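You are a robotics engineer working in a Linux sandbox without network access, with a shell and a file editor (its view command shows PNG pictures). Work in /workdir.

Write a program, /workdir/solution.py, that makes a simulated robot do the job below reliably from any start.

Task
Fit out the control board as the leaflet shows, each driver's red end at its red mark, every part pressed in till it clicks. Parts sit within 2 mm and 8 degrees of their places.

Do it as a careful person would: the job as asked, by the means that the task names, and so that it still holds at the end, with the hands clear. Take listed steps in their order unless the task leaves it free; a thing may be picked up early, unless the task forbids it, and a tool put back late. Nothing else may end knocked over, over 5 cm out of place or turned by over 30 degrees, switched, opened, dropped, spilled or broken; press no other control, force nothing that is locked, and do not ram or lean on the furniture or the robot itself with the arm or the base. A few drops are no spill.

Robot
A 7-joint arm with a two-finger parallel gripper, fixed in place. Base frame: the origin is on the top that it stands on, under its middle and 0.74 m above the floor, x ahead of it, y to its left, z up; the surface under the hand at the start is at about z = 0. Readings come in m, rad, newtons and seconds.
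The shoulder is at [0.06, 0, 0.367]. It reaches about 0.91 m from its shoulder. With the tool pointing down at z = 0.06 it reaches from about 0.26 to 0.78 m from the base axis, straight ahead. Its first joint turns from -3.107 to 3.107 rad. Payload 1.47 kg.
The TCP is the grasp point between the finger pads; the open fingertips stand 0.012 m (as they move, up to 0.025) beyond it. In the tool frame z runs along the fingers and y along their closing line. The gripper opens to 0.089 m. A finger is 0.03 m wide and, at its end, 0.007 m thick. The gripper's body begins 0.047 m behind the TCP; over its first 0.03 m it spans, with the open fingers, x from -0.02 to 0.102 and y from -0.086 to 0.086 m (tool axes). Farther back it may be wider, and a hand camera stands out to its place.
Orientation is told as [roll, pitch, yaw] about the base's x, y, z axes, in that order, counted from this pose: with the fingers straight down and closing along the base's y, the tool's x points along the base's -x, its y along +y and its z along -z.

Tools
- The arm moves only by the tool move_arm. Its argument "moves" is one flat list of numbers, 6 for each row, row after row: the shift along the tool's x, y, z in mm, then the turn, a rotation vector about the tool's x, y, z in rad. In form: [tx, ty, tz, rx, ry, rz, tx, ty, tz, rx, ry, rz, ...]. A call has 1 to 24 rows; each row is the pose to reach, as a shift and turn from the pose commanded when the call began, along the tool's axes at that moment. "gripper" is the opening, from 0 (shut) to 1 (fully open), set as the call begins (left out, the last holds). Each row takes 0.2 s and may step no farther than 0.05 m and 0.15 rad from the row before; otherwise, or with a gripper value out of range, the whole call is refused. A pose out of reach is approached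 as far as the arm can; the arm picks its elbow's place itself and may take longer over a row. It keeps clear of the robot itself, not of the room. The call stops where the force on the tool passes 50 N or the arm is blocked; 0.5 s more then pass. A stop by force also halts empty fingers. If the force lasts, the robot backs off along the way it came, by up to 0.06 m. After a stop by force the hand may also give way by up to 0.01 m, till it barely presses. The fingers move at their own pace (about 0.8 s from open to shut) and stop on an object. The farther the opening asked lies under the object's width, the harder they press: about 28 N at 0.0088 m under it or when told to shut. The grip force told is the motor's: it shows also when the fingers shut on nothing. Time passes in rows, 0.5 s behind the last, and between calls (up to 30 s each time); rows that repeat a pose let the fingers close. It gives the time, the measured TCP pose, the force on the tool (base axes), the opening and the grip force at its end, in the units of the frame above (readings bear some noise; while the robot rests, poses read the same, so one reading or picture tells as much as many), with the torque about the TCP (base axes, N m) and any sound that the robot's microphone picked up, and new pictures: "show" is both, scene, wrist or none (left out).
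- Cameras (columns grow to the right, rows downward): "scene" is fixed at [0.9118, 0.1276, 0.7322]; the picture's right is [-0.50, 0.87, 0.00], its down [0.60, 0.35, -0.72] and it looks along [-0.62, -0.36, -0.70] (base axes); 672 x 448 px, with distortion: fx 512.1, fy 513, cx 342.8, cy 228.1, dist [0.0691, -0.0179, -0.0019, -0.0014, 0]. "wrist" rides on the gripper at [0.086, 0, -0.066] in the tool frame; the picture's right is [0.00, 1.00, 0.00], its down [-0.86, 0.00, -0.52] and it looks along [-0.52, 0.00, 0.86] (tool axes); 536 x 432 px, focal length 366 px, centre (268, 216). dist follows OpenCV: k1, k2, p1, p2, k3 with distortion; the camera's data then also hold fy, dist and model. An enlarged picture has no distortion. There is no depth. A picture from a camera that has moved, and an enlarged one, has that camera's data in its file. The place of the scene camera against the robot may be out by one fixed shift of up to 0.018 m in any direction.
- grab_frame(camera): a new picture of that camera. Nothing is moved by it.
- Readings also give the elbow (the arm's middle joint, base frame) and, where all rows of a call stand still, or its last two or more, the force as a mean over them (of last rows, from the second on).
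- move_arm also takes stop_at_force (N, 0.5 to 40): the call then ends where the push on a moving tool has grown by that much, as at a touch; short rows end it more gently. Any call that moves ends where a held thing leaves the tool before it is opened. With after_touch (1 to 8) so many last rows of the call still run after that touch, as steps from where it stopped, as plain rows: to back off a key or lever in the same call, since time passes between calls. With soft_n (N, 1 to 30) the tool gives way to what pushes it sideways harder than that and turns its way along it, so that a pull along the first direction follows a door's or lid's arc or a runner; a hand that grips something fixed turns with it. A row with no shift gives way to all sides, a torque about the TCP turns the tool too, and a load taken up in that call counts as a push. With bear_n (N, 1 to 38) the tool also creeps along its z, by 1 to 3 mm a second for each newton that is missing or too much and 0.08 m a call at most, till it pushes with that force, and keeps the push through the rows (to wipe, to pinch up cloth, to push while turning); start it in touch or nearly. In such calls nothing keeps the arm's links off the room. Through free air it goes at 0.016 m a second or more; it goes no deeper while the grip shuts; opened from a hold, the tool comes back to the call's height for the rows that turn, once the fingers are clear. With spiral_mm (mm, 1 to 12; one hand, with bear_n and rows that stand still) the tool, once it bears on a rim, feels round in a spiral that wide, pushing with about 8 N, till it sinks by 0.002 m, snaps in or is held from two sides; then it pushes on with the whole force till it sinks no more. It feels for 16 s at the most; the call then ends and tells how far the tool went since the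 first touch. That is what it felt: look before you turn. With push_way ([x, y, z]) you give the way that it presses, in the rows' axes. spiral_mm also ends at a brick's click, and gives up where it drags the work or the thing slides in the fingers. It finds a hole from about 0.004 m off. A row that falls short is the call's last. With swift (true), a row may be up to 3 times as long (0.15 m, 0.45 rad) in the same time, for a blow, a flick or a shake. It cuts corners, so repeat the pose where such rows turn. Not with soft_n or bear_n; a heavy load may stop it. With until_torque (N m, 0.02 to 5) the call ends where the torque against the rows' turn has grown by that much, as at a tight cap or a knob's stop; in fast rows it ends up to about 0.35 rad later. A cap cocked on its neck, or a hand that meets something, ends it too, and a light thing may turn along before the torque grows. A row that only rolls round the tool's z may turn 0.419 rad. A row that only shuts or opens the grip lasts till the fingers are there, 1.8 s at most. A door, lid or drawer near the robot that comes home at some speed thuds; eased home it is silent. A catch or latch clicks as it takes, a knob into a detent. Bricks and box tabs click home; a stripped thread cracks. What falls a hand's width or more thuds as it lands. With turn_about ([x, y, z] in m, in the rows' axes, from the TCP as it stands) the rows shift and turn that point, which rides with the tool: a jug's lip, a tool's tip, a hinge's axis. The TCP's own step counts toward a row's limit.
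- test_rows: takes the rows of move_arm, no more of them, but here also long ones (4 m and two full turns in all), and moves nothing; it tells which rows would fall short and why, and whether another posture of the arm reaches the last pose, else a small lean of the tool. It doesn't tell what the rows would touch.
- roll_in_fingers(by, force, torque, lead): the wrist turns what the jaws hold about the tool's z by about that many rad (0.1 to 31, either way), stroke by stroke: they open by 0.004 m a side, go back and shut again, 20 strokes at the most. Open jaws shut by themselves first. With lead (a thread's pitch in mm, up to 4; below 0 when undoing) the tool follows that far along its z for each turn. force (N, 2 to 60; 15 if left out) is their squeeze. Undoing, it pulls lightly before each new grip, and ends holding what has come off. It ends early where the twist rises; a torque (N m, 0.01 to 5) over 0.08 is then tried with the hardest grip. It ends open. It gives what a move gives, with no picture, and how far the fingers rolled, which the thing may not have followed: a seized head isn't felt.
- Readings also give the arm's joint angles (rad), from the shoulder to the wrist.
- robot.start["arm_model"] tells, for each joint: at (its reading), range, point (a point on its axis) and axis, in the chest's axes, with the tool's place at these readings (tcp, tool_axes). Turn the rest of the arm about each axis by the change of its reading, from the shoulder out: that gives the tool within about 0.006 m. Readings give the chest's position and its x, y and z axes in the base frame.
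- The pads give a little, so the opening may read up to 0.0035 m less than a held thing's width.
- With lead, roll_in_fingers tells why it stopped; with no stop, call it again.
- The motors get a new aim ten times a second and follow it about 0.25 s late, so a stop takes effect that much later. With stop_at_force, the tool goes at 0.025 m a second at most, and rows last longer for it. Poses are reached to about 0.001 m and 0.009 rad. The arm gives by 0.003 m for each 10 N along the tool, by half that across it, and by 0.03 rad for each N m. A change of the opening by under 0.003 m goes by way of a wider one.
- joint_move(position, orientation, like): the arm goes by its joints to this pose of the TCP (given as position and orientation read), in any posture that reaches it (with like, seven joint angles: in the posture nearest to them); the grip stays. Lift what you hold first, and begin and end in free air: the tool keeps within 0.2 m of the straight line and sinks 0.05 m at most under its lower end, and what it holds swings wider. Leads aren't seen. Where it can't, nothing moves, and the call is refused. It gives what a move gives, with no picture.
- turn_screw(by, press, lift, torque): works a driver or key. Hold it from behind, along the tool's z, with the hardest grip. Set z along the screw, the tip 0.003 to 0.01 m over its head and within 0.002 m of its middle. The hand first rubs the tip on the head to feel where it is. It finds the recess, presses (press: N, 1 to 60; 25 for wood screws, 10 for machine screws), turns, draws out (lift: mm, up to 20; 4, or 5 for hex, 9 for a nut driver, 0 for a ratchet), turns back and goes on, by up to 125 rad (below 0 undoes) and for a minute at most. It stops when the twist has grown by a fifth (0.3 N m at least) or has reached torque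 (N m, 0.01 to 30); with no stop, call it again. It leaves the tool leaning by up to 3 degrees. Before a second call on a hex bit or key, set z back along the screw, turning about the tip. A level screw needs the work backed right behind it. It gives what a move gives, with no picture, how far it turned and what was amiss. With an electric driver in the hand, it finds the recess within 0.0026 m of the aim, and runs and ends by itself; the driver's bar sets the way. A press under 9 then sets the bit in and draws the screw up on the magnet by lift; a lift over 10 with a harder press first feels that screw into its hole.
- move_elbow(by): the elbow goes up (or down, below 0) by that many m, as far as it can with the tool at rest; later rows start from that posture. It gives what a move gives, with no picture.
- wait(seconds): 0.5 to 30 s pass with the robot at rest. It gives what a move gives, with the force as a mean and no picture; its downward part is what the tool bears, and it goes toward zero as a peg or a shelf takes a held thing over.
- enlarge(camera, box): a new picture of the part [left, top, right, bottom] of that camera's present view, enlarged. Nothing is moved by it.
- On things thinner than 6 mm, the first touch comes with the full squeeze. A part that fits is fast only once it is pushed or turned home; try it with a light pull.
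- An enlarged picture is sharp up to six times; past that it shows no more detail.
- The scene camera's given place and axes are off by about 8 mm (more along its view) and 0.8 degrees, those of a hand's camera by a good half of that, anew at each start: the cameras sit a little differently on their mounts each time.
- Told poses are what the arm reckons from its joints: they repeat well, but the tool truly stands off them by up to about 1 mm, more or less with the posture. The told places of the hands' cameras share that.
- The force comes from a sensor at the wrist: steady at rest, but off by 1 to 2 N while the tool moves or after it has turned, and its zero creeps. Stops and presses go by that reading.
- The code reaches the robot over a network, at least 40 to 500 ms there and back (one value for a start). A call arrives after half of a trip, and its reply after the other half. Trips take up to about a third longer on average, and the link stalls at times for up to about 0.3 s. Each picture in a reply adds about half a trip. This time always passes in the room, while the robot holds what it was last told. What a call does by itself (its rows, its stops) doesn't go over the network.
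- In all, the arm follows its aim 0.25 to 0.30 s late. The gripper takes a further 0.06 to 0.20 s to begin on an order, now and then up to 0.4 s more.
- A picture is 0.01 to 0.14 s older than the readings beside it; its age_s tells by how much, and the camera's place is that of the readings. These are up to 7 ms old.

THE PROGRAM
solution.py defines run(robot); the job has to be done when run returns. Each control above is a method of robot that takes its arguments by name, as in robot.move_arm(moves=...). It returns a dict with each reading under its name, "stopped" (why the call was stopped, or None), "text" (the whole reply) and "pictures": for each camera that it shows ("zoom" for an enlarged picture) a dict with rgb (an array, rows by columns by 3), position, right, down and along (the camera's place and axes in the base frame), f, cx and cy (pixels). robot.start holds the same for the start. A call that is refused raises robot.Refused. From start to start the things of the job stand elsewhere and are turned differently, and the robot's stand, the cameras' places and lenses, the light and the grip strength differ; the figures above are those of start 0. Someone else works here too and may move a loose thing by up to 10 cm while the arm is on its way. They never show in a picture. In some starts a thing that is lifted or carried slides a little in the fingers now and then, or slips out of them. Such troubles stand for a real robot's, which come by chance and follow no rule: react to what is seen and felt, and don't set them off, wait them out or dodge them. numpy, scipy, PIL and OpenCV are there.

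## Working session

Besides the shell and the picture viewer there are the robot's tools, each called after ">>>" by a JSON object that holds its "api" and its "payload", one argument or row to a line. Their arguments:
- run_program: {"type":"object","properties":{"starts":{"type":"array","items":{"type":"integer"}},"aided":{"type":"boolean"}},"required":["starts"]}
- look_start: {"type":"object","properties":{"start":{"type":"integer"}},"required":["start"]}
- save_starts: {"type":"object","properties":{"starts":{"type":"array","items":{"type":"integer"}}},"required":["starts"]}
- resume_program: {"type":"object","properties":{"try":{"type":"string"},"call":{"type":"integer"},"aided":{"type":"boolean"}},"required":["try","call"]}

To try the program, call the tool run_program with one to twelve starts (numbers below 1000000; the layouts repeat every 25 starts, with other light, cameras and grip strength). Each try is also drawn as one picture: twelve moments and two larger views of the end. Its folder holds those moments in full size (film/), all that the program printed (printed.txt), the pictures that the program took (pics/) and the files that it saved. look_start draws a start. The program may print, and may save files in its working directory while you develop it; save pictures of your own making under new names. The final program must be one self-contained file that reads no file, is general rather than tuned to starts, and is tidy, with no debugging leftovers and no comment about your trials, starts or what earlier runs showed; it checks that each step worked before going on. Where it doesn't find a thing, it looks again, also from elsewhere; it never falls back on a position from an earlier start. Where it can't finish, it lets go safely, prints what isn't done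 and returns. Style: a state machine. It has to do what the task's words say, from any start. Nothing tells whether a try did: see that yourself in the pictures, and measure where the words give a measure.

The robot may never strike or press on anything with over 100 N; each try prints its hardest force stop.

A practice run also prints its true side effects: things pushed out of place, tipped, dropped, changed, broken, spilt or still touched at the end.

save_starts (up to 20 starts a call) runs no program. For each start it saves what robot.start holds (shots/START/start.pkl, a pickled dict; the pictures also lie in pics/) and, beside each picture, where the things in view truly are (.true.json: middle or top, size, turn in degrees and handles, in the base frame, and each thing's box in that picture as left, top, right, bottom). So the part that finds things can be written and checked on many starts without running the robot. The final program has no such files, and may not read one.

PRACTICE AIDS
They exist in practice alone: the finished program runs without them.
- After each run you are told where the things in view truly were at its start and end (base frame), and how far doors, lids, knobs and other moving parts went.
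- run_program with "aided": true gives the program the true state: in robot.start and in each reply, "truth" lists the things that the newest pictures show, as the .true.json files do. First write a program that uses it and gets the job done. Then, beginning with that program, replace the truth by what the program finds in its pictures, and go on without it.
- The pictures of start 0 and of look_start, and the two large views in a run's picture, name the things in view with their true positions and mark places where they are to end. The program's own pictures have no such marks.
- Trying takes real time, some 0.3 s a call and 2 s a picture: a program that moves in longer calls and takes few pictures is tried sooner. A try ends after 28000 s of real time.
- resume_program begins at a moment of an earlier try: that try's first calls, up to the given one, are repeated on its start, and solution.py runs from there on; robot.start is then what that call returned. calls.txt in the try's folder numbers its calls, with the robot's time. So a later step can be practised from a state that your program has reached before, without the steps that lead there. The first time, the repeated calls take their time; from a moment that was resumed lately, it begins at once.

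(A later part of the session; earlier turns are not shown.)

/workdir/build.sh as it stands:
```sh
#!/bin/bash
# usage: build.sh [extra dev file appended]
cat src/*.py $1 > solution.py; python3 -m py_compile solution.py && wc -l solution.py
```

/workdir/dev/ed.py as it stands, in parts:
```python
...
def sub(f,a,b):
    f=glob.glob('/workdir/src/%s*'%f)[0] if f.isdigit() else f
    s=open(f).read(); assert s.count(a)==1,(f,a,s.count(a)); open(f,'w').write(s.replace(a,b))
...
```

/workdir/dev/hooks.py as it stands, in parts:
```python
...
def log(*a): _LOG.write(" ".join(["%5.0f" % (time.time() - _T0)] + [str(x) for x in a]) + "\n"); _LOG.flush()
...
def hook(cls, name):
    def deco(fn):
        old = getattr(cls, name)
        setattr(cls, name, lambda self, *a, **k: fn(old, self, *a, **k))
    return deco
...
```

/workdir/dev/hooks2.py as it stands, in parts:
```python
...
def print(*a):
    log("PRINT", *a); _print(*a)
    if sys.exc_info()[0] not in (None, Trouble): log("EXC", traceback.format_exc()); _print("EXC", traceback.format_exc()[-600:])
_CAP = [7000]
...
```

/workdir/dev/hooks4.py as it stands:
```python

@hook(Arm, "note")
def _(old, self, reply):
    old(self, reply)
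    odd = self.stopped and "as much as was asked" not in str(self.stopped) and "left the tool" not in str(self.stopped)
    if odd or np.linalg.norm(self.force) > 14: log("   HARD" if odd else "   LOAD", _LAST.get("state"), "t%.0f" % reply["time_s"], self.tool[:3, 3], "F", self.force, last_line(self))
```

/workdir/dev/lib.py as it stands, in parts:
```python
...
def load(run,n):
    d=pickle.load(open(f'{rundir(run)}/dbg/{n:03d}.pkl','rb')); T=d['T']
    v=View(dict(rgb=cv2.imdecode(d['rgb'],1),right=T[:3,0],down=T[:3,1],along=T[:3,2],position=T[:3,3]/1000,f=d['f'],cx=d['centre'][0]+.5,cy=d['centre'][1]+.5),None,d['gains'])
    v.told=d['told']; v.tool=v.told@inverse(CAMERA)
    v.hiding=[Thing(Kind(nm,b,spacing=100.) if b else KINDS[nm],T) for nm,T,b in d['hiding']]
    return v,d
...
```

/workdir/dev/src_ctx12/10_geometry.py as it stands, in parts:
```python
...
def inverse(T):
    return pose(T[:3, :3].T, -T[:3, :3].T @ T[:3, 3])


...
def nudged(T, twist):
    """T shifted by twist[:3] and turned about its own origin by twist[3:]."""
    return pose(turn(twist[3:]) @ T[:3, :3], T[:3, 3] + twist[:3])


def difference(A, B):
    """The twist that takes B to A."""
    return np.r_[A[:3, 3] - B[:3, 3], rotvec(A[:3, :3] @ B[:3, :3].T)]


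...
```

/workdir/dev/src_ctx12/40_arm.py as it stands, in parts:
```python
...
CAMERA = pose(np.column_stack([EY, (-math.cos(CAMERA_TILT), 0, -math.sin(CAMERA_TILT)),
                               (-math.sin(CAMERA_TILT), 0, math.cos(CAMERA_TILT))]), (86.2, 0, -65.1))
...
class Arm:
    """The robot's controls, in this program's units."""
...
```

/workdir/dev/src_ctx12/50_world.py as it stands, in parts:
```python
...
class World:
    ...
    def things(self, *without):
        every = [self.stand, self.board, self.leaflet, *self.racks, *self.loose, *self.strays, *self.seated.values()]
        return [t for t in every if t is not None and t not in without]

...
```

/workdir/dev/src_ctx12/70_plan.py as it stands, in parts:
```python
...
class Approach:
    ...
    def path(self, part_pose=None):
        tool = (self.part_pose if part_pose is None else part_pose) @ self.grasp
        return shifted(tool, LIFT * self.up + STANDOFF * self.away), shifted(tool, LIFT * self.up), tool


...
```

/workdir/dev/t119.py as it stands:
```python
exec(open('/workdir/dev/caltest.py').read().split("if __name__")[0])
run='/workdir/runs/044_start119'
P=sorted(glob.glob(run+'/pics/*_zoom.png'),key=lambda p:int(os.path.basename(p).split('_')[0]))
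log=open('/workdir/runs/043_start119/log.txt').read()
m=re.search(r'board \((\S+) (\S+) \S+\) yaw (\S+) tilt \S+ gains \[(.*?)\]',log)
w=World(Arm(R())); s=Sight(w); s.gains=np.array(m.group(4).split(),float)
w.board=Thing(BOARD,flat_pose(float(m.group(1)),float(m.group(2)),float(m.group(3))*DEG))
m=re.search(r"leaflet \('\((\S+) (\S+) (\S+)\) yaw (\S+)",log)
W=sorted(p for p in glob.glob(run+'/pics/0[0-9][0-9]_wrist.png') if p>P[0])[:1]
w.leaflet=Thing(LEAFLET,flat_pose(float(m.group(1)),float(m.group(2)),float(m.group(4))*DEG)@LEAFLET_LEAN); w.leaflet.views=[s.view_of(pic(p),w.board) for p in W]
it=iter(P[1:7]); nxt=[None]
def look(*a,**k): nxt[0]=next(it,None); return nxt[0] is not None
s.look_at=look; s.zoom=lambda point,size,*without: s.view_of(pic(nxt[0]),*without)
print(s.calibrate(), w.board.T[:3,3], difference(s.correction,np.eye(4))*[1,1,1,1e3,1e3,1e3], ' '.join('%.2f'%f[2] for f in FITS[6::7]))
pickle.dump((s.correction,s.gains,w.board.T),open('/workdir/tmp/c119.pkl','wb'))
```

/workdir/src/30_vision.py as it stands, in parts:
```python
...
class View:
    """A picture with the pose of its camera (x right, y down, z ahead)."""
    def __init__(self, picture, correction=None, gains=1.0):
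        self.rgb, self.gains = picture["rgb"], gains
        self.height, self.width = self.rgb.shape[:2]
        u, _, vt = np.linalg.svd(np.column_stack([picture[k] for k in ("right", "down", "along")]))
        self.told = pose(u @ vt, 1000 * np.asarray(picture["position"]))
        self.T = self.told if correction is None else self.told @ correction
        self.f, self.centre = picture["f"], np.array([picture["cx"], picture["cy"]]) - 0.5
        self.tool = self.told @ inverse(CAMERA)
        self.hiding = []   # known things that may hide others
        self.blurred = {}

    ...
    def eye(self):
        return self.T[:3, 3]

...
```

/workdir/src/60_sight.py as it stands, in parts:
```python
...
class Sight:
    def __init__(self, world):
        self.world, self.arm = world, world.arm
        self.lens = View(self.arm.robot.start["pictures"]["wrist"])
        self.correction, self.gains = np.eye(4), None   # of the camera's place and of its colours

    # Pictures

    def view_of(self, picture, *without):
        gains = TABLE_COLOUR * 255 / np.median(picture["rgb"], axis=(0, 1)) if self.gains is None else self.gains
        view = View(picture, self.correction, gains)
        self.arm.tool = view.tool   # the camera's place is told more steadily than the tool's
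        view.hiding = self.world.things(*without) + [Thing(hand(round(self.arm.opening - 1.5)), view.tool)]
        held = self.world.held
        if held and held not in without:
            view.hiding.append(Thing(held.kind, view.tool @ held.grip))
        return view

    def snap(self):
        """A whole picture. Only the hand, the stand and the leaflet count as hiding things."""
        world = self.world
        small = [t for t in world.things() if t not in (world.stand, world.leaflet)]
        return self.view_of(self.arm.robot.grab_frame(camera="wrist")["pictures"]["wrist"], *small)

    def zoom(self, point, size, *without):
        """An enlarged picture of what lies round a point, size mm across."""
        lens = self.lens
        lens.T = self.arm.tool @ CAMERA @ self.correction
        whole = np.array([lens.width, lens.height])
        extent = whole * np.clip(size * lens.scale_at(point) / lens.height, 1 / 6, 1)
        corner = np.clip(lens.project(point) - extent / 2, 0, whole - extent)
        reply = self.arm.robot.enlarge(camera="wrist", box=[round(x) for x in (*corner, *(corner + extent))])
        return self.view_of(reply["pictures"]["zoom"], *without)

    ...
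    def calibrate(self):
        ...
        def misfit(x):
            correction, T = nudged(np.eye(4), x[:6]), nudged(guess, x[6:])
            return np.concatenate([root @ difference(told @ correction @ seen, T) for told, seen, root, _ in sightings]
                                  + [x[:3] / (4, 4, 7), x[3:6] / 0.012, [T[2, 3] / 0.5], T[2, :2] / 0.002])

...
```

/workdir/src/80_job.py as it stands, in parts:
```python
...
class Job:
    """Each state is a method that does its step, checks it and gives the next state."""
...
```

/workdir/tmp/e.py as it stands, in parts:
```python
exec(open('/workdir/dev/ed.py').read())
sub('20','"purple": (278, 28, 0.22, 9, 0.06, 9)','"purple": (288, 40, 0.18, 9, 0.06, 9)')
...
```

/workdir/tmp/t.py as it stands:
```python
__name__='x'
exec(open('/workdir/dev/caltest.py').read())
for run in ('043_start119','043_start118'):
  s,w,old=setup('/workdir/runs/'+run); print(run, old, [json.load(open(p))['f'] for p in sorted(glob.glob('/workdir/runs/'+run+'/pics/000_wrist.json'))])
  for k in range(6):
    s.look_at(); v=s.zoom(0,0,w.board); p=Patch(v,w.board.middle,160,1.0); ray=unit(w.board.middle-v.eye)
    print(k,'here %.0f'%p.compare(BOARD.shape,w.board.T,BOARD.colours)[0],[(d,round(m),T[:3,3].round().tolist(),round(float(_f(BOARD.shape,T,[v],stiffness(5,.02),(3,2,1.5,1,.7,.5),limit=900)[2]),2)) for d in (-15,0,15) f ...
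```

```bash
cd /workdir && export OMP_NUM_THREADS=1 OPENBLAS_NUM_THREADS=1 && cat > dev/t119d.py <<'E'
exec(open('/workdir/dev/lib.py').read())
for f in sorted(glob.glob('/workdir/shots/*/start.pkl'),key=lambda f:int(f.split('/')[-2]))[-14:]:
    class R: start=pickle.load(open(f,'rb'))
    a=Arm(R()); v=View(R.start['pictures']['wrist'])
    print(f.split('/')[-2],(difference(inverse(a.tool)@v.told,CAMERA)*[1,1,1,1e3,1e3,1e3]).round(1),v.f,v.centre,v.width)
E
python3 dev/t119d.py; cat shots/119/pics/000_wrist.json; cat runs/044_start119/pics/0{09,12,14,17,20,22}_zoom.json
```

```text
17 [ 0.  -0.5 -0.1  1.5  0.9 -0.3] 365.5 [267.5 215.5] 536
18 [ 0.  -0.5  0.5  0.1  0.4  0.6] 365.5 [267.5 215.5] 536
19 [ 0.2  0.4 -0.2  0.5 -0.4  0.9] 365.5 [267.5 215.5] 536
20 [-0.2  0.3  0.1 -0.2  1.   0.3] 365.5 [267.5 215.5] 536
21 [ 0.2 -0.8 -0.1  0.1 -0.1  1.4] 365.5 [267.5 215.5] 536
22 [ 0.6  0.4 -0.2  0.2  0.1  1.5] 365.5 [267.5 215.5] 536
23 [ 0.8 -0.1  0.2  1.2  1.2 -0.6] 365.5 [267.5 215.5] 536
24 [ 0.5 -0.5 -0.2 -1.  -0.1 -0.8] 365.5 [267.5 215.5] 536
25 [ 0.7 -0.2  0.1 -0.1  0.4  2.6] 365.5 [267.5 215.5] 536
26 [ 0.1 -0.7  0.4 -0.5 -2.  -1.4] 365.5 [267.5 215.5] 536
27 [ 1.2 -0.1  0.2 -0.4  1.9  2.9] 365.5 [267.5 215.5] 536
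28 [ 0.3  0.2 -0.2 -1.7 -0.  -0.4] 365.5 [267.5 215.5] 536
29 [ 0.4  0.2  0.1 -0.6  1.6 -0.7] 365.5 [267.5 215.5] 536
119 [-1.9 -0.3  3.8  0.7  0.1  1.1] 365.5 [267.5 215.5] 536
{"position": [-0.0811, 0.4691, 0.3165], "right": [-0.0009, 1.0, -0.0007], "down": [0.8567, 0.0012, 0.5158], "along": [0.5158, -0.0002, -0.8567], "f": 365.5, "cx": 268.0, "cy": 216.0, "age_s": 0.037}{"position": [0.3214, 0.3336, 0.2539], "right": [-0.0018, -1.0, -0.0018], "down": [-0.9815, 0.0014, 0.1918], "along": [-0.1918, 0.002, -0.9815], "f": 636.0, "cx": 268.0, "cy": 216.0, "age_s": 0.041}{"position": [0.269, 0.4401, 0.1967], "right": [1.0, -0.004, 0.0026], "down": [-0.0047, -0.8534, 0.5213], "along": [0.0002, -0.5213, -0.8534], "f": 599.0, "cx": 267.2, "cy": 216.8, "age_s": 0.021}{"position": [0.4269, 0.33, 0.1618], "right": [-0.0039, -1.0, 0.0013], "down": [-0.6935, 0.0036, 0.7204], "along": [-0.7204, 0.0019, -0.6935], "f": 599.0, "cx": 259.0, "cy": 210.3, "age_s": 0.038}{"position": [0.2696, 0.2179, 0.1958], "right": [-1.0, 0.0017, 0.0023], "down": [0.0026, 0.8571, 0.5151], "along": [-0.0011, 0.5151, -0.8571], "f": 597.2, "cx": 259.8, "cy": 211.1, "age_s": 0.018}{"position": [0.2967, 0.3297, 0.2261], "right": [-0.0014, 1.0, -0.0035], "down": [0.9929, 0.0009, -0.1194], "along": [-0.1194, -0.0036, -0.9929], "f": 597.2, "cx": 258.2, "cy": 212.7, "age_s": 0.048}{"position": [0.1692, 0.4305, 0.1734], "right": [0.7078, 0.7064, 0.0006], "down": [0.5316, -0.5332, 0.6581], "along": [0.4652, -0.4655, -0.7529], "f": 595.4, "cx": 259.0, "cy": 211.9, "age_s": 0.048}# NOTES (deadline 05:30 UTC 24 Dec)
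```

```bash
cd /workdir && export OMP_NUM_THREADS=1 OPENBLAS_NUM_THREADS=1 && cp -r src dev/src_ctx14 && python3 - <<'E'
exec(open('/workdir/dev/ed.py').read())
sub('30',"""        self.tool = self.told @ inverse(CAMERA)
        self.hiding = []   # known things that may hide others
""","""        self.tool = None   # the pose of the hand that bears the camera
        self.hiding = []   # known things that may hide others
""")
sub('60',"""        self.correction, self.gains = np.eye(4), None   # of the camera's place and of its colours
""","""        self.correction, self.gains = np.eye(4), None   # of the camera's place and of its colours
        self.mount, self.offsets = CAMERA, []   # the camera's told pose on the hand, and the readings that it rests on
""")
sub('60',"""        self.arm.tool = view.tool   # the camera's place is told more steadily than the tool's
""","""        view.tool = view.told @ inverse(self.mount)
        self.arm.tool = view.tool   # the camera's place is told more steadily than the tool's
""")
sub('60',"""        world = self.world
        small = [t for t in world.things() if t not in (world.stand, world.leaflet)]
        return self.view_of(self.arm.robot.grab_frame(camera="wrist")["pictures"]["wrist"], *small)
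""","""        world, picture = self.world, self.arm.robot.grab_frame(camera="wrist")["pictures"]["wrist"]
        self.offsets.append(difference(inverse(self.arm.tool) @ View(picture).told, CAMERA))
        self.mount = nudged(CAMERA, np.mean(self.offsets, axis=0))
        return self.view_of(picture, *(t for t in world.things() if t not in (world.stand, world.leaflet)))
""")
sub('60',"lens.T = self.arm.tool @ CAMERA @ self.correction","lens.T = self.arm.tool @ self.mount @ self.correction")
E
grep -n "def difference" -A8 src/10_geometry.py; grep -n "def nudged" -A5 src/10_geometry.py; grep -n "\.tool" src/30_vision.py src/50_world.py; grep -n "7000" -B6 -A6 dev/hooks*.py; grep -n "snap\|view_of\|CAMERA" dev/hooks.py dev/hooks2.py dev/hooks4.py; sed -n 95,148p src/50_world.py
for p in "(4, 4, 7)" "(6, 6, 15)"; do sed "s/(4, 4, 7)/$p/" src/60_sight.py > tmp/60.py; sed "s#^run=#exec(open('/workdir/tmp/60.py').read())\nrun=#; s#^pickle.dump.*##" dev/t119.py > tmp/t.py; python3 tmp/t.py; done
```

```text
70:def difference(A, B):
71-    """The twist that takes B to A."""
72-    return np.r_[A[:3, 3] - B[:3, 3], rotvec(A[:3, :3] @ B[:3, :3].T)]
73-
74-
75-def flat_pose(x, y, yaw, z=0.0):
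76-    return pose(turn(EZ * yaw), (x, y, z))
77-
78-
65:def nudged(T, twist):
66-    """T shifted by twist[:3] and turned about its own origin by twist[3:]."""
67-    return pose(turn(twist[3:]) @ T[:3, :3], T[:3, 3] + twist[:3])
68-
69-
70-def difference(A, B):
src/30_vision.py:46:        self.tool = None   # the pose of the hand that bears the camera
dev/hooks2.py-38-    if abs(opening - self.opening) > 1 or _LAST.get("state") == "grasp": log("   fingers %.1f -> %.1f" % (opening, self.opening), "F", self.force, re.search(r"gripper_force: (\S+)", self.text).group(1))
dev/hooks2.py-39-_print = print
dev/hooks2.py-40-import sys, traceback
dev/hooks2.py-41-def print(*a):
dev/hooks2.py-42-    log("PRINT", *a); _print(*a)
dev/hooks2.py-43-    if sys.exc_info()[0] not in (None, Trouble): log("EXC", traceback.format_exc()); _print("EXC", traceback.format_exc()[-600:])
dev/hooks2.py:44:_CAP = [7000]
dev/hooks2.py-45-def _state(name):
dev/hooks2.py-46-    @hook(Job, name)
dev/hooks2.py-47-    def _(old, self, *a):
dev/hooks2.py-48-        _LAST["job"], _LAST["state"] = self, name
dev/hooks2.py-50-        if time.time() - _T0 > _CAP[0] and not self.world.held or time.time() - _T0 > _CAP[0] + 120: print("DEV CAP"); return None
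dev/hooks.py:25:@hook(Sight, "view_of")
dev/hooks.py:28:@hook(Sight, "snap")
dev/hooks2.py:52:        if name == "press" and r == self.release: log("CLICK", self.socket.name, "cam %.0f" % (heading(inverse(self.world.board.T)[:3, :3] @ (apply(self.arm.tool, CAMERA[:3, 3]) - self.seat[:3, 3])) / DEG), tw(np.kron(np.eye(2), self.world.board.T[:3, :3].T) @ difference(self.arm.tool @ self.part.grip, self.seat)), "pokes", self.pokes)
    def along_line(self, start, end):
        """Postures between two others in which the tool is a little above the straight line."""
        kinematics = self.arm.kinematics
        first, last = kinematics.forward(np.array([start, end]))[0][:, :3, 3]
        count = int(np.abs(end - start) @ SWEEPS / 250) + 3
        blends = np.tile(np.linspace(start, end, count)[1:-1], (3, 1))
        goals = kinematics.forward(blends)[0]
        goals[:, :3, 3] = np.concatenate([np.linspace(first, last, count)[1:-1] + rise * EZ for rise in (8, 25, 55)])
        joints, awkward = kinematics.inverse(goals, near=blends)
        return joints[np.isfinite(awkward)]

    def best_way(self, stops, moving, obstacles, margin):
        """The best free way from the first stop to the second, by any of the others; None if none is found.
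        With a part in the hand, short and low legs are liked, so that it does not fall far if it slips."""
        stops = np.concatenate([stops[:2], stops[2:][self.room(stops[2:], moving, obstacles) > margin - 4]])
        spans, heights = np.abs(stops[:, None] - stops) @ SWEEPS, self.arm.kinematics.forward(stops)[0][:, 2, 3]
        costs = 150 + spans * (1 + bool(self.held) * (spans / 1600 + (heights[:, None] + heights) / 200))
        free = functools.cache(lambda a, b: self.passable(stops[a], stops[b], moving, obstacles, margin))
        for _ in range(150):
            onward, a, way = dijkstra(costs, indices=1, return_predecessors=True)[1], 0, []
            while onward[a] >= 0 and free(a, onward[a]):
                a = onward[a]
                way.append(stops[a])
            if onward[a] < 0:
                return way or None
            costs[onward[a], a] = np.inf
        return None

    def route(self, end):
        """A free way to a posture, as a list of postures; None if there is none."""
        start, moving, obstacles = self.arm.joints, self.hand(), self.obstacles(floor=self.unknown)
        if not self.held and self.passable(start, end, moving, obstacles, MARGIN):
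            return [end]
        high = np.array([start, end, *self.aloft(start)[1:], *self.aloft(end)[1:]])
        every = np.concatenate([high, self.along_line(start, end)])
        strewn = np.clip(self.random.normal(self.random.choice(every, 40), 0.15), *self.arm.kinematics.limits)
        for stops, share in ((every, 1), (high, 1), (high, 0.5), (np.concatenate([every, strewn]), 0.5)):
            if way := self.best_way(stops, moving, obstacles, share * MARGIN):
                return way
        return None

    def travel(self, goal, joints):
        """Take the tool to a pose, in the given posture. Tells whether a way was found."""
        way = self.route(joints)
        return way is not None and all(self.swing(q, goal if q is way[-1] else None) for q in way)

    def swing(self, joints, goal=None, splits=2):
        arm = self.arm
        self.check_hold()
        if arm.swing(arm.kinematics.forward(joints[None])[0][0] if goal is None else goal, joints):
            return True
        halfway = (arm.joints + joints) / 2
        return splits > 0 and self.swing(halfway, None, splits - 1) and self.swing(joints, goal, splits - 1)

True [269.76 330.08  -1.33] [ -3.11  -2.54 -14.85  -2.15  -3.6   -9.76] 0.86 0.84 0.86 0.86 0.85 0.86
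True [269.76 330.08  -1.31] [ -3.12  -2.54 -14.87  -2.16  -3.58  -9.75] 0.86 0.84 0.86 0.86 0.85 0.86
```

```bash
cd /workdir && export OMP_NUM_THREADS=1 OPENBLAS_NUM_THREADS=1 && sed -n 20,34p dev/hooks.py && cat > dev/hooks5.py <<'E'
_CAP[0] = 1000
@hook(Sight, "snap")
def _(old, self):
    v = old(self)
    log("MOUNT", (self.offsets[-1] * [1, 1, 1, 1e3, 1e3, 1e3]).round(1), (np.mean(self.offsets, 0) * [1, 1, 1, 1e3, 1e3, 1e3]).round(2))
    return v
E
./build.sh "dev/hooks.py dev/hooks2.py dev/hooks4.py dev/hooks5.py" && mkdir -p tmp/x && cd tmp/x && python3 - <<'E'
import sys,pickle,json,cv2; sys.path.insert(0,'/workdir'); import solution as S, numpy as np
st=pickle.load(open('/workdir/shots/119/start.pkl','rb'))
class R:
    start=st; Refused=Exception
    def grab_frame(self,camera): return st
    def enlarge(self,camera,box): return dict(st,pictures=dict(zoom=st['pictures']['wrist']))
j=S.Job(R()); t=j.arm.tool; v=j.sight.snap(); print(S.difference(v.tool,t).round(3), j.sight.mount[:3,3]); v=j.sight.zoom(t[:3,3],50); print(S.difference(v.tool,t).round(3))
E
```

```text
    def deco(fn):
        old = getattr(cls, name)
        setattr(cls, name, lambda self, *a, **k: fn(old, self, *a, **k))
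    return deco
_LAST = {}
@hook(Sight, "view_of")
def _(old, self, *a, **k):
    _LAST["view"] = v = old(self, *a, **k); return v
@hook(Sight, "snap")
def _(old, self):
    _LAST["wide"] = v = old(self); return v
@hook(Sight, "settle")
def _(old, self, m, view):
    r = old(self, m, view); _LAST["match"] = (m, r); return r
@hook(Sight, "identify")
2584 solution.py
[ 0.  0.  0. -0. -0. -0.] [ 84.32  -0.33 -61.33]
[ 0.  0.  0. -0. -0. -0.]
```

>>> {"api": "run_program", "payload": {
  "starts": [119,126]
}}

```text
start 119: the program ran to its end; ended at 634 s after 460 calls; force stops 0; side effects: none; picture: runs/046_start119/film.png
truly, at the start (base frame, m): axis driver middle [0.127, 0.622, 0.012], turned 13.0 degrees; extruder driver middle [0.1, 0.39, 0.012], turned 24.0 degrees; axis driver middle [0.359, 0.367, 0.012], turned -30.0 degrees; extruder driver middle [0.174, 0.635, 0.012], turned 58.0 degrees; axis driver middle [0.336, 0.473, 0.012], turned -78.0 degrees; firmware stick middle [0.413, 0.495, 0.027], turned -83.0 degrees; narrow terminal plug middle [0.171, 0.224, 0.01], turned -9.0 degrees; wide terminal plug middle [0.433, 0.245, 0.01], turned -129.0 degrees; narrow terminal plug middle [0.149, 0.185, 0.01], turned -35.0 degrees; blade fuse middle [0.397, 0.204, 0.002], turned -90.0 degrees; bed relay middle [0.46, 0.016, 0.012], turned 45.0 degrees; blade fuse middle [0.289, 0.115, 0.002], turned -115.0 degrees; module rack middle [0.23, 0.575, 0.008], turned -90.0 degrees
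truly, at the end (base frame, m): axis driver middle [0.297, 0.33, 0.025], turned -90.0 degrees; extruder driver middle [0.297, 0.301, 0.025], turned -90.0 degrees; axis driver middle [0.297, 0.388, 0.025], turned -90.0 degrees; extruder driver middle [0.297, 0.272, 0.025], turned -90.0 degrees; axis driver middle [0.297, 0.359, 0.025], turned -90.0 degrees; firmware stick middle [0.413, 0.495, 0.027], turned -83.0 degrees; narrow terminal plug middle [0.234, 0.346, 0.024], turned -89.0 degrees; wide terminal plug middle [0.433, 0.245, 0.01], turned -129.0 degrees; narrow terminal plug middle [0.234, 0.313, 0.024], turned -90.0 degrees; blade fuse middle [0.264, 0.355, 0.024], turned 90.0 degrees; bed relay middle [0.46, 0.016, 0.012], turned 45.0 degrees; blade fuse middle [0.264, 0.389, 0.024], turned -90.0 degrees; control board leaflet middle [0.57, 0.297, 0.133], turned -92.0 degrees; module rack middle [0.34, 0.095, 0.008], turned -90.0 degrees; module rack middle [0.23, 0.085, 0.008], turned -90.0 degrees; module rack middle [0.407, 0.547, 0.008], turned -83.0 degrees
DEV CAP

start 126: the program ran to its end; ended at 718 s after 446 calls; force stops 0; side effects: none; picture: runs/046_start126/film.png
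truly, at the start (base frame, m): axis driver middle [0.116, 0.39, 0.012], turned 113.0 degrees; extruder driver middle [0.161, 0.275, 0.012], turned -88.0 degrees; axis driver middle [0.347, 0.219, 0.012], turned -26.0 degrees; extruder driver middle [0.287, 0.325, 0.012], turned -148.0 degrees; axis driver middle [0.224, 0.296, 0.02], turned -46.0 degrees; firmware stick middle [0.26, 0.258, 0.027], turned -46.0 degrees; narrow terminal plug middle [0.294, -0.093, 0.01], turned -118.0 degrees; wide terminal plug middle [0.34, -0.067, 0.01], turned 80.0 degrees; narrow terminal plug middle [0.633, -0.072, 0.01], turned -16.0 degrees; blade fuse middle [0.648, -0.122, 0.002], turned -155.0 degrees; bed relay middle [0.449, 0.042, 0.012], turned -94.0 degrees; blade fuse middle [0.572, 0.058, 0.002], turned 65.0 degrees; module rack middle [0.527, -0.046, 0.008], turned -45.0 degrees; module rack middle [0.456, -0.131, 0.008], turned -45.0 degrees; control board leaflet middle [0.477, 0.329, 0.133], turned -43.0 degrees
truly, at the end (base frame, m): axis driver middle [0.33, 0.09, 0.025], turned -45.0 degrees; extruder driver middle [0.351, 0.069, 0.025], turned -45.0 degrees; axis driver middle [0.289, 0.131, 0.025], turned -45.0 degrees; extruder driver middle [0.371, 0.049, 0.025], turned -45.0 degrees; axis driver middle [0.31, 0.11, 0.025], turned -45.0 degrees; narrow terminal plug middle [0.274, 0.056, 0.024], turned -46.0 degrees; wide terminal plug middle [0.34, -0.067, 0.01], turned 80.0 degrees; narrow terminal plug middle [0.297, 0.033, 0.024], turned -47.0 degrees; blade fuse middle [0.29, 0.083, 0.024], turned -45.0 degrees; blade fuse middle [0.266, 0.107, 0.024], turned -45.0 degrees; module rack middle [0.456, -0.131, 0.008], turned -45.0 degrees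; module rack middle [0.527, -0.046, 0.008], turned -45.0 degrees; module rack middle [0.224, 0.296, 0.008], turned -46.0 degrees; module rack middle [0.11, 0.216, 0.008], turned -45.0 degrees; control board leaflet middle [0.477, 0.329, 0.133], turned -43.0 degrees
DEV CAP
```

```bash
cd /workdir && top -bn1 | head -14; free -m; grep MOUNT runs/046_start119/log.txt | sed -n '1,12p;$p'; grep MOUNT runs/046_start126/log.txt | sed -n '1,6p;$p'; grep -h "CLICK\|PRINT\|calib " runs/046_start1*/log.txt; grep -h "CLICK\|calib " runs/043_start122/log.txt; ls -l --time-style=full-iso runs/04[0-6]*/film.png | awk '{print $7,$9}' | cut -c1-8,19-
```

```text
top - 03:33:55 up 21:33,  0 users,  load average: 0.01, 0.11, 0.15
Tasks: 80 total, 1 running, 79 sleep, 0 d-sleep, 0 stopped, 0 zombie
%Cpu(s):  0.0 us,  0.0 sy,  0.0 ni,100.0 id,  0.0 wa,  0.0 hi,  0.0 si,  0.0 st 
MiB Mem :   3984.7 total,   3329.3 free,    388.6 used,    562.7 buff/cache     
MiB Swap:      0.0 total,      0.0 free,      0.0 used.   3596.1 avail Mem 

  PID USER      PR  NI    VIRT    RES    SHR S  %CPU  %MEM     TIME+ COMMAND
    1 root      10 -10   68788  15368   9988 S   0.0   0.4   8:57.57 process_a+
    2 root      20   0       0      0      0 S   0.0   0.0   0:00.03 kthreadd
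    3 root      20   0       0      0      0 S   0.0   0.0   0:00.00 pool_work+
    4 root       0 -20       0      0      0 I   0.0   0.0   0:00.00 kworker/R+
    5 root       0 -20       0      0      0 I   0.0   0.0   0:00.00 kworker/R+
    6 root       0 -20       0      0      0 I   0.0   0.0   0:00.00 kworker/R+
    7 root       0 -20       0      0      0 I   0.0   0.0   0:00.00 kworker/R+
               total        used        free      shared  buff/cache   available
Mem:            3984         388        3329          13         562        3596
Swap:              0           0           0
    5 MOUNT [-2.7 -0.5  3.   0.9 -0.7  0.5] [-2.72 -0.51  3.    0.89 -0.68  0.53]
   14 MOUNT [-1.9  0.4  3.5 -1.4  0.2  0. ] [-2.32 -0.05  3.26 -0.26 -0.23  0.28]
   50 MOUNT [-2.8  0.   3.5 -0.2  0.3  3. ] [-2.48 -0.03  3.35 -0.25 -0.05  1.18]
   73 MOUNT [-1.7  0.5  3.4 -0.5 -2.1  5.6] [-2.28  0.11  3.37 -0.32 -0.55  2.28]
   85 MOUNT [-1.9  0.3  3.8  0.1 -0.9  1.4] [-2.19  0.15  3.44 -0.24 -0.62  2.1 ]
   91 MOUNT [-2.7  0.2  3.1  1.   0.1  0.3] [-2.29  0.15  3.38 -0.03 -0.5   1.81]
  111 MOUNT [-2.1 -0.3  3.1  0.7  0.9  1.2] [-2.26  0.09  3.34  0.08 -0.31  1.72]
  119 MOUNT [-1.  -0.1  3.4 -1.5 -0.5  0.5] [-2.1   0.07  3.35 -0.12 -0.33  1.57]
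  124 MOUNT [-2.2  0.3  2.8 -1.7 -0.3  1.6] [-2.11  0.09  3.29 -0.3  -0.33  1.57]
  132 MOUNT [-2.8 -0.5  3.3  2.6 -0.5  0.3] [-2.17  0.03  3.29 -0.01 -0.35  1.44]
  136 MOUNT [-1.8 -0.3  3.4  0.8  0.3  0.5] [-2.14  0.    3.3   0.06 -0.29  1.35]
  182 MOUNT [-2.3  0.1  3.4  0.7 -0.8  1.5] [-2.15  0.01  3.3   0.12 -0.33  1.37]
  999 MOUNT [-2.   0.6  3.4  0.2  0.6  1.6] [-1.98  0.09  3.27  0.04  0.01  1.23]
    6 MOUNT [-0.1 -0.3  0.2 -0.6  0.4 -1. ] [-0.05 -0.34  0.22 -0.62  0.41 -1.05]
   14 MOUNT [-0.9 -0.2 -0.2  0.6  1.6 -1.3] [-0.46 -0.27  0.02  0.    1.02 -1.18]
   53 MOUNT [ 0.1  0.2  0.1 -0.3  1.   0.7] [-0.28 -0.1   0.05 -0.11  1.03 -0.56]
   76 MOUNT [-0.7  0.4  0.5  0.2  3.5  1.2] [-0.39  0.03  0.17 -0.04  1.63 -0.13]
   86 MOUNT [-0.4 -0.4 -0.2 -2.5  0.2  1.4] [-0.4  -0.05  0.09 -0.53  1.34  0.17]
  141 MOUNT [ 0.9  0.7  0.8  5.  -6.7  0.5] [-0.18  0.08  0.21  0.4   0.    0.23]
  974 MOUNT [-0.5  1.4  0.8  0.   0.   2.4] [ 0.07 -0.09  0.32 -0.56  0.33  0.27]
   45 calib True (269.8 330.0 -1.3) yaw -90.0 tilt 0.1 [ -3.01  -2.56 -14.96  -2.21  -3.81  -8.73]
  228 CLICK X cam 90 [0.18 -0.95 0.05 | 0.0 0.1 -0.2] pokes 0
  289 CLICK Y cam -178 [0.16 0.00 0.16 | 0.2 0.2 0.2] pokes 0
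  360 CLICK Z cam -179 [0.27 -0.08 0.21 | 0.2 0.3 -0.0] pokes 0
  430 CLICK E0 cam -178 [0.37 -0.43 0.15 | 0.2 0.1 0.1] pokes 0
  501 CLICK E1 cam -1 [-0.39 -0.38 0.98 | 0.1 -0.4 -0.1] pokes 0
  645 CLICK 20 A cam -90 [-1.08 1.23 -0.87 | 0.5 0.4 -0.3] pokes 0
  777 CLICK 10 A cam 91 [-1.30 -0.34 -0.73 | -0.4 0.4 -0.3] pokes 0
  861 CLICK HOT END cam -179 [-0.11 0.05 -0.36 | 0.1 -0.5 0.5] pokes 0
  990 CLICK FAN cam -179 [0.26 -0.05 -0.98 | -0.2 -0.3 0.1] pokes 0
 1002 PRINT DEV CAP
   49 calib True (311.1 70.4 -0.6) yaw -45.0 tilt 0.1 [-3.4  -4.09  2.98 -5.98  2.63 -2.89]
  262 CLICK X cam -90 [0.19 0.43 -0.20 | -0.1 0.2 0.2] pokes 0
  343 CLICK Y cam -179 [0.20 0.17 -0.11 | 0.1 -0.2 0.0] pokes 0
  427 CLICK Z cam -1 [0.04 0.07 0.56 | -0.3 -0.1 -0.0] pokes 0
  495 CLICK E0 cam -0 [-0.04 0.20 0.51 | -0.2 0.3 0.0] pokes 0
  574 CLICK E1 cam -1 [0.36 0.05 0.45 | -0.2 -0.1 0.1] pokes 0
  721 CLICK 20 A cam 91 [0.26 -0.00 -0.12 | -0.8 -0.2 0.3] pokes 0
  862 CLICK 10 A cam 90 [0.57 -0.79 -0.30 | -0.4 0.1 -0.7] pokes 0
  944 CLICK HOT END cam 89 [0.04 -0.71 -0.22 | -0.7 -0.1 -0.3] pokes 0
 1072 CLICK FAN cam 88 [-0.13 -0.74 -0.27 | -0.7 0.1 -0.1] pokes 0
 1078 PRINT DEV CAP
   32 calib True (522.7 -141.8 -0.8) yaw -44.9 tilt 0.1 [-1.5   2.86 -5.71  2.14 -0.88  8.25]
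  296 CLICK X cam -89 [-0.28 -0.15 0.27 | 0.1 -0.2 0.3] pokes 0
  345 CLICK Y cam -1 [-0.82 -0.25 0.08 | 0.0 0.3 0.1] pokes 0
  395 CLICK Z cam -179 [-0.01 -0.20 -0.06 | 0.1 0.2 -0.2] pokes 0
  453 CLICK E0 cam -1 [-0.46 -0.57 0.35 | -0.0 0.1 0.1] pokes 0
  500 CLICK E1 cam -1 [-0.68 -0.68 0.10 | -0.1 0.2 0.1] pokes 0
  603 CLICK 20 A cam 90 [0.75 -0.01 -1.27 | -0.2 0.0 -0.2] pokes 0
  713 CLICK 10 A cam 90 [0.64 -0.28 -0.45 | -0.4 0.0 -0.1] pokes 0
  784 CLICK HOT END cam -90 [-0.36 1.06 -0.65 | 0.3 0.4 0.1] pokes 0
  841 CLICK FAN cam 180 [0.44 0.25 -0.99 | -0.2 -0.2 0.3] pokes 0
  900 CLICK 24 V IN cam 0 [-1.18 -0.27 -0.55 | 0.1 0.1 0.2] pokes 0
  946 CLICK RELAY cam -0 [-0.75 -0.64 -0.31 | -0.2 0.3 -0.1] pokes 0
 1003 CLICK USB cam 1 [0.10 -0.07 0.46 | 0.3 0.6 -0.2] pokes 0
00:00:00 runs/040_start114/film.png
00:00:00 runs/040_start115/film.png
00:00:00 runs/040_start116/film.png
00:00:00 runs/040_start117/film.png
00:00:00 runs/040_start118/film.png
00:00:00 runs/040_start119/film.png
00:00:00 runs/040_start120/film.png
00:00:00 runs/040_start121/film.png
00:00:00 runs/041_start118/film.png
00:00:00 runs/042_start118/film.png
00:00:00 runs/043_start118/film.png
00:00:00 runs/043_start119/film.png
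00:00:00 runs/043_start122/film.png
00:00:00 runs/043_start123/film.png
00:00:00 runs/043_start124/film.png
00:00:00 runs/043_start125/film.png
00:00:00 runs/044_start119/film.png
00:00:00 runs/046_start119/film.png
00:00:00 runs/046_start126/film.png
```

```bash
cd /workdir && export OMP_NUM_THREADS=1 OPENBLAS_NUM_THREADS=1 && ./build.sh && cp solution.py dev/final_v3.py && awk 'length>120' solution.py | wc -l && grep -n -i "hook\|DEV CAP\|open(\|truth\|start 1\|trial" solution.py; diff dev/final_v2.py dev/final_v3.py; python3 - <<'E'
import pickle, solution as S
st=pickle.load(open('/workdir/shots/119/start.pkl','rb'))
class R:
    start=st; Refused=Exception
    def grab_frame(self,camera): return st
j=S.Job(R()); j.sight.snap(); print(j.sight.mount[:3,3])
E
sed -n 1,22p solution.py
```

```text
2431 solution.py
0
503c503
<         self.tool = self.told @ inverse(CAMERA)
---
>         self.tool = None   # the pose of the hand that bears the camera
1188a1189
>         self.mount, self.offsets = CAMERA, []   # the camera's told pose on the hand, and the readings that it rests on
1194a1196
>         view.tool = view.told @ inverse(self.mount)
1204,1206c1206,1209
<         world = self.world
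<         small = [t for t in world.things() if t not in (world.stand, world.leaflet)]
<         return self.view_of(self.arm.robot.grab_frame(camera="wrist")["pictures"]["wrist"], *small)
---
>         world, picture = self.world, self.arm.robot.grab_frame(camera="wrist")["pictures"]["wrist"]
>         self.offsets.append(difference(inverse(self.arm.tool) @ View(picture).told, CAMERA))
>         self.mount = nudged(CAMERA, np.mean(self.offsets, axis=0))
>         return self.view_of(picture, *(t for t in world.things() if t not in (world.stand, world.leaflet)))
1211c1214
<         lens.T = self.arm.tool @ CAMERA @ self.correction
---
>         lens.T = self.arm.tool @ self.mount @ self.correction
[ 84.32366312  -0.33159911 -61.33147545]
"""Fit out the control board as the leaflet shows.

The hand's camera finds the board, the leaflet, the racks and the parts by fitting box models to its pictures.
Socket by socket, in the leaflet's order, a part is taken (and set down for a new hold if it lies awkwardly),
aligned by sight, pressed in till it clicks, and looked at. The states are the methods of the class Job.
"""

import copy
import functools
import itertools
import math
import re

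import cv2
import numpy as np
from scipy.optimize import least_squares
from scipy.sparse.csgraph import dijkstra
from scipy.spatial import ConvexHull
from scipy.spatial.transform import Rotation

# ----------------------------------------------------------------------------
# Geometry. Lengths are in mm, angles in rad, poses are 4 x 4 matrices.
```

>>> {"api": "run_program", "payload": {
  "starts": [119,127,128]
}}

```text
start 119: the program ran to its end; ended at 767 s after 522 calls; force stops 0; side effects: none; picture: runs/047_start119/film.png
truly, at the start (base frame, m): axis driver middle [0.127, 0.622, 0.012], turned 13.0 degrees; extruder driver middle [0.1, 0.39, 0.012], turned 24.0 degrees; axis driver middle [0.359, 0.367, 0.012], turned -30.0 degrees; extruder driver middle [0.174, 0.635, 0.012], turned 58.0 degrees; axis driver middle [0.336, 0.473, 0.012], turned -78.0 degrees; firmware stick middle [0.413, 0.495, 0.027], turned -83.0 degrees; narrow terminal plug middle [0.171, 0.224, 0.01], turned -9.0 degrees; wide terminal plug middle [0.433, 0.245, 0.01], turned -129.0 degrees; narrow terminal plug middle [0.149, 0.185, 0.01], turned -35.0 degrees; blade fuse middle [0.397, 0.204, 0.002], turned -90.0 degrees; bed relay middle [0.46, 0.016, 0.012], turned 45.0 degrees; blade fuse middle [0.289, 0.115, 0.002], turned -115.0 degrees; module rack middle [0.23, 0.575, 0.008], turned -90.0 degrees
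truly, at the end (base frame, m): axis driver middle [0.297, 0.33, 0.025], turned -90.0 degrees; extruder driver middle [0.297, 0.301, 0.025], turned -90.0 degrees; axis driver middle [0.297, 0.388, 0.025], turned -90.0 degrees; extruder driver middle [0.297, 0.272, 0.025], turned -90.0 degrees; axis driver middle [0.297, 0.359, 0.025], turned -90.0 degrees; firmware stick middle [0.26, 0.272, 0.036], turned 90.0 degrees; narrow terminal plug middle [0.234, 0.346, 0.024], turned -90.0 degrees; wide terminal plug middle [0.234, 0.385, 0.024], turned -90.0 degrees; narrow terminal plug middle [0.234, 0.313, 0.024], turned -90.0 degrees; blade fuse middle [0.264, 0.355, 0.024], turned 90.0 degrees; bed relay middle [0.235, 0.275, 0.025], turned -90.0 degrees; blade fuse middle [0.264, 0.389, 0.024], turned -90.0 degrees; module rack middle [0.23, 0.085, 0.008], turned -90.0 degrees; module rack middle [0.34, 0.095, 0.008], turned -90.0 degrees; control board leaflet middle [0.57, 0.297, 0.133], turned -92.0 degrees
All parts are fitted.

start 127: the program ran to its end; ended at 1046 s after 674 calls; force stops 0; side effects: none; picture: runs/047_start127/film.png
truly, at the start (base frame, m): axis driver middle [0.284, -0.049, 0.012], turned -29.0 degrees; extruder driver middle [0.215, -0.222, 0.012], turned 120.0 degrees; axis driver middle [0.276, -0.152, 0.012], turned 129.0 degrees; extruder driver middle [0.299, 0.118, 0.012], turned -145.0 degrees; axis driver middle [0.253, 0.045, 0.012], turned -65.0 degrees; firmware stick middle [0.414, -0.03, 0.027], turned -27.0 degrees; narrow terminal plug middle [0.754, -0.289, 0.01], turned 160.0 degrees; wide terminal plug middle [0.426, -0.438, 0.008], turned -107.0 degrees; narrow terminal plug middle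 [0.538, -0.095, 0.01], turned -95.0 degrees; blade fuse middle [0.498, -0.304, 0.002], turned -111.0 degrees; bed relay middle [0.348, -0.283, 0.012], turned 125.0 degrees; blade fuse middle [0.495, -0.265, 0.009], turned 50.0 degrees; module rack middle [0.445, -0.407, 0.008], turned -10.0 degrees; module rack middle [0.633, -0.294, 0.008], turned -45.0 degrees
truly, at the end (base frame, m): extruder driver middle [0.457, -0.178, 0.025], turned -45.0 degrees; extruder driver middle [0.477, -0.199, 0.025], turned -45.0 degrees; axis driver middle [0.436, -0.158, 0.025], turned -45.0 degrees; firmware stick middle [0.451, -0.225, 0.036], turned -45.0 degrees; narrow terminal plug middle [0.403, -0.215, 0.024], turned -45.0 degrees; wide terminal plug middle [0.352, -0.164, 0.024], turned -45.0 degrees; narrow terminal plug middle [0.38, -0.191, 0.024], turned -45.0 degrees; blade fuse middle [0.396, -0.164, 0.024], turned -45.0 degrees; bed relay middle [0.431, -0.241, 0.025], turned -44.0 degrees; module rack middle [0.445, -0.407, 0.008], turned -10.0 degrees; module rack middle [0.633, -0.294, 0.008], turned -45.0 degrees; control board leaflet middle [0.678, -0.011, 0.133], turned -46.0 degrees; module rack middle [0.368, -0.007, 0.008], turned -27.0 degrees
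All parts are fitted.

start 128: the program ran to its end; ended at 754 s after 533 calls; force stops 0; side effects: none; picture: runs/047_start128/film.png
truly, at the start (base frame, m): axis driver middle [0.277, 0.585, 0.012], turned 168.0 degrees; extruder driver middle [0.17, 0.327, 0.012], turned 16.0 degrees; axis driver middle [0.313, 0.37, 0.012], turned 64.0 degrees; extruder driver middle [0.488, 0.524, 0.012], turned -80.0 degrees; axis driver middle [0.422, 0.361, 0.012], turned 164.0 degrees; firmware stick middle [0.37, 0.371, 0.027], turned -94.0 degrees; narrow terminal plug middle [0.331, -0.133, 0.01], turned 80.0 degrees; wide terminal plug middle [0.439, 0.046, 0.01], turned 44.0 degrees; narrow terminal plug middle [0.422, 0.292, 0.01], turned 71.0 degrees; blade fuse middle [0.232, 0.324, 0.008], turned -166.0 degrees; bed relay middle [0.407, 0.151, 0.012], turned -93.0 degrees; blade fuse middle [0.24, -0.138, 0.002], turned 33.0 degrees; control board leaflet middle [0.57, 0.22, 0.133], turned -90.0 degrees; module rack middle [0.373, 0.423, 0.008], turned -94.0 degrees; module rack middle [0.23, 0.475, 0.008], turned -90.0 degrees; module rack middle [0.34, -0.005, 0.008], turned -90.0 degrees
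truly, at the end (base frame, m): axis driver middle [0.297, 0.23, 0.025], turned -90.0 degrees; extruder driver middle [0.297, 0.201, 0.025], turned -90.0 degrees; axis driver middle [0.297, 0.288, 0.025], turned -90.0 degrees; extruder driver middle [0.297, 0.172, 0.025], turned -90.0 degrees; axis driver middle [0.297, 0.259, 0.025], turned -90.0 degrees; firmware stick middle [0.26, 0.172, 0.036], turned 89.0 degrees; narrow terminal plug middle [0.233, 0.213, 0.024], turned -90.0 degrees; wide terminal plug middle [0.234, 0.285, 0.024], turned -90.0 degrees; narrow terminal plug middle [0.233, 0.246, 0.024], turned -90.0 degrees; blade fuse middle [0.264, 0.254, 0.024], turned -90.0 degrees; bed relay middle [0.235, 0.175, 0.025], turned -91.0 degrees; blade fuse middle [0.264, 0.289, 0.024], turned -90.0 degrees; control board leaflet middle [0.57, 0.22, 0.133], turned -90.0 degrees; module rack middle [0.373, 0.423, 0.008], turned -93.0 degrees; module rack middle [0.34, -0.005, 0.008], turned -90.0 degrees; module rack middle [0.23, -0.015, 0.008], turned -90.0 degrees
All parts are fitted.
```

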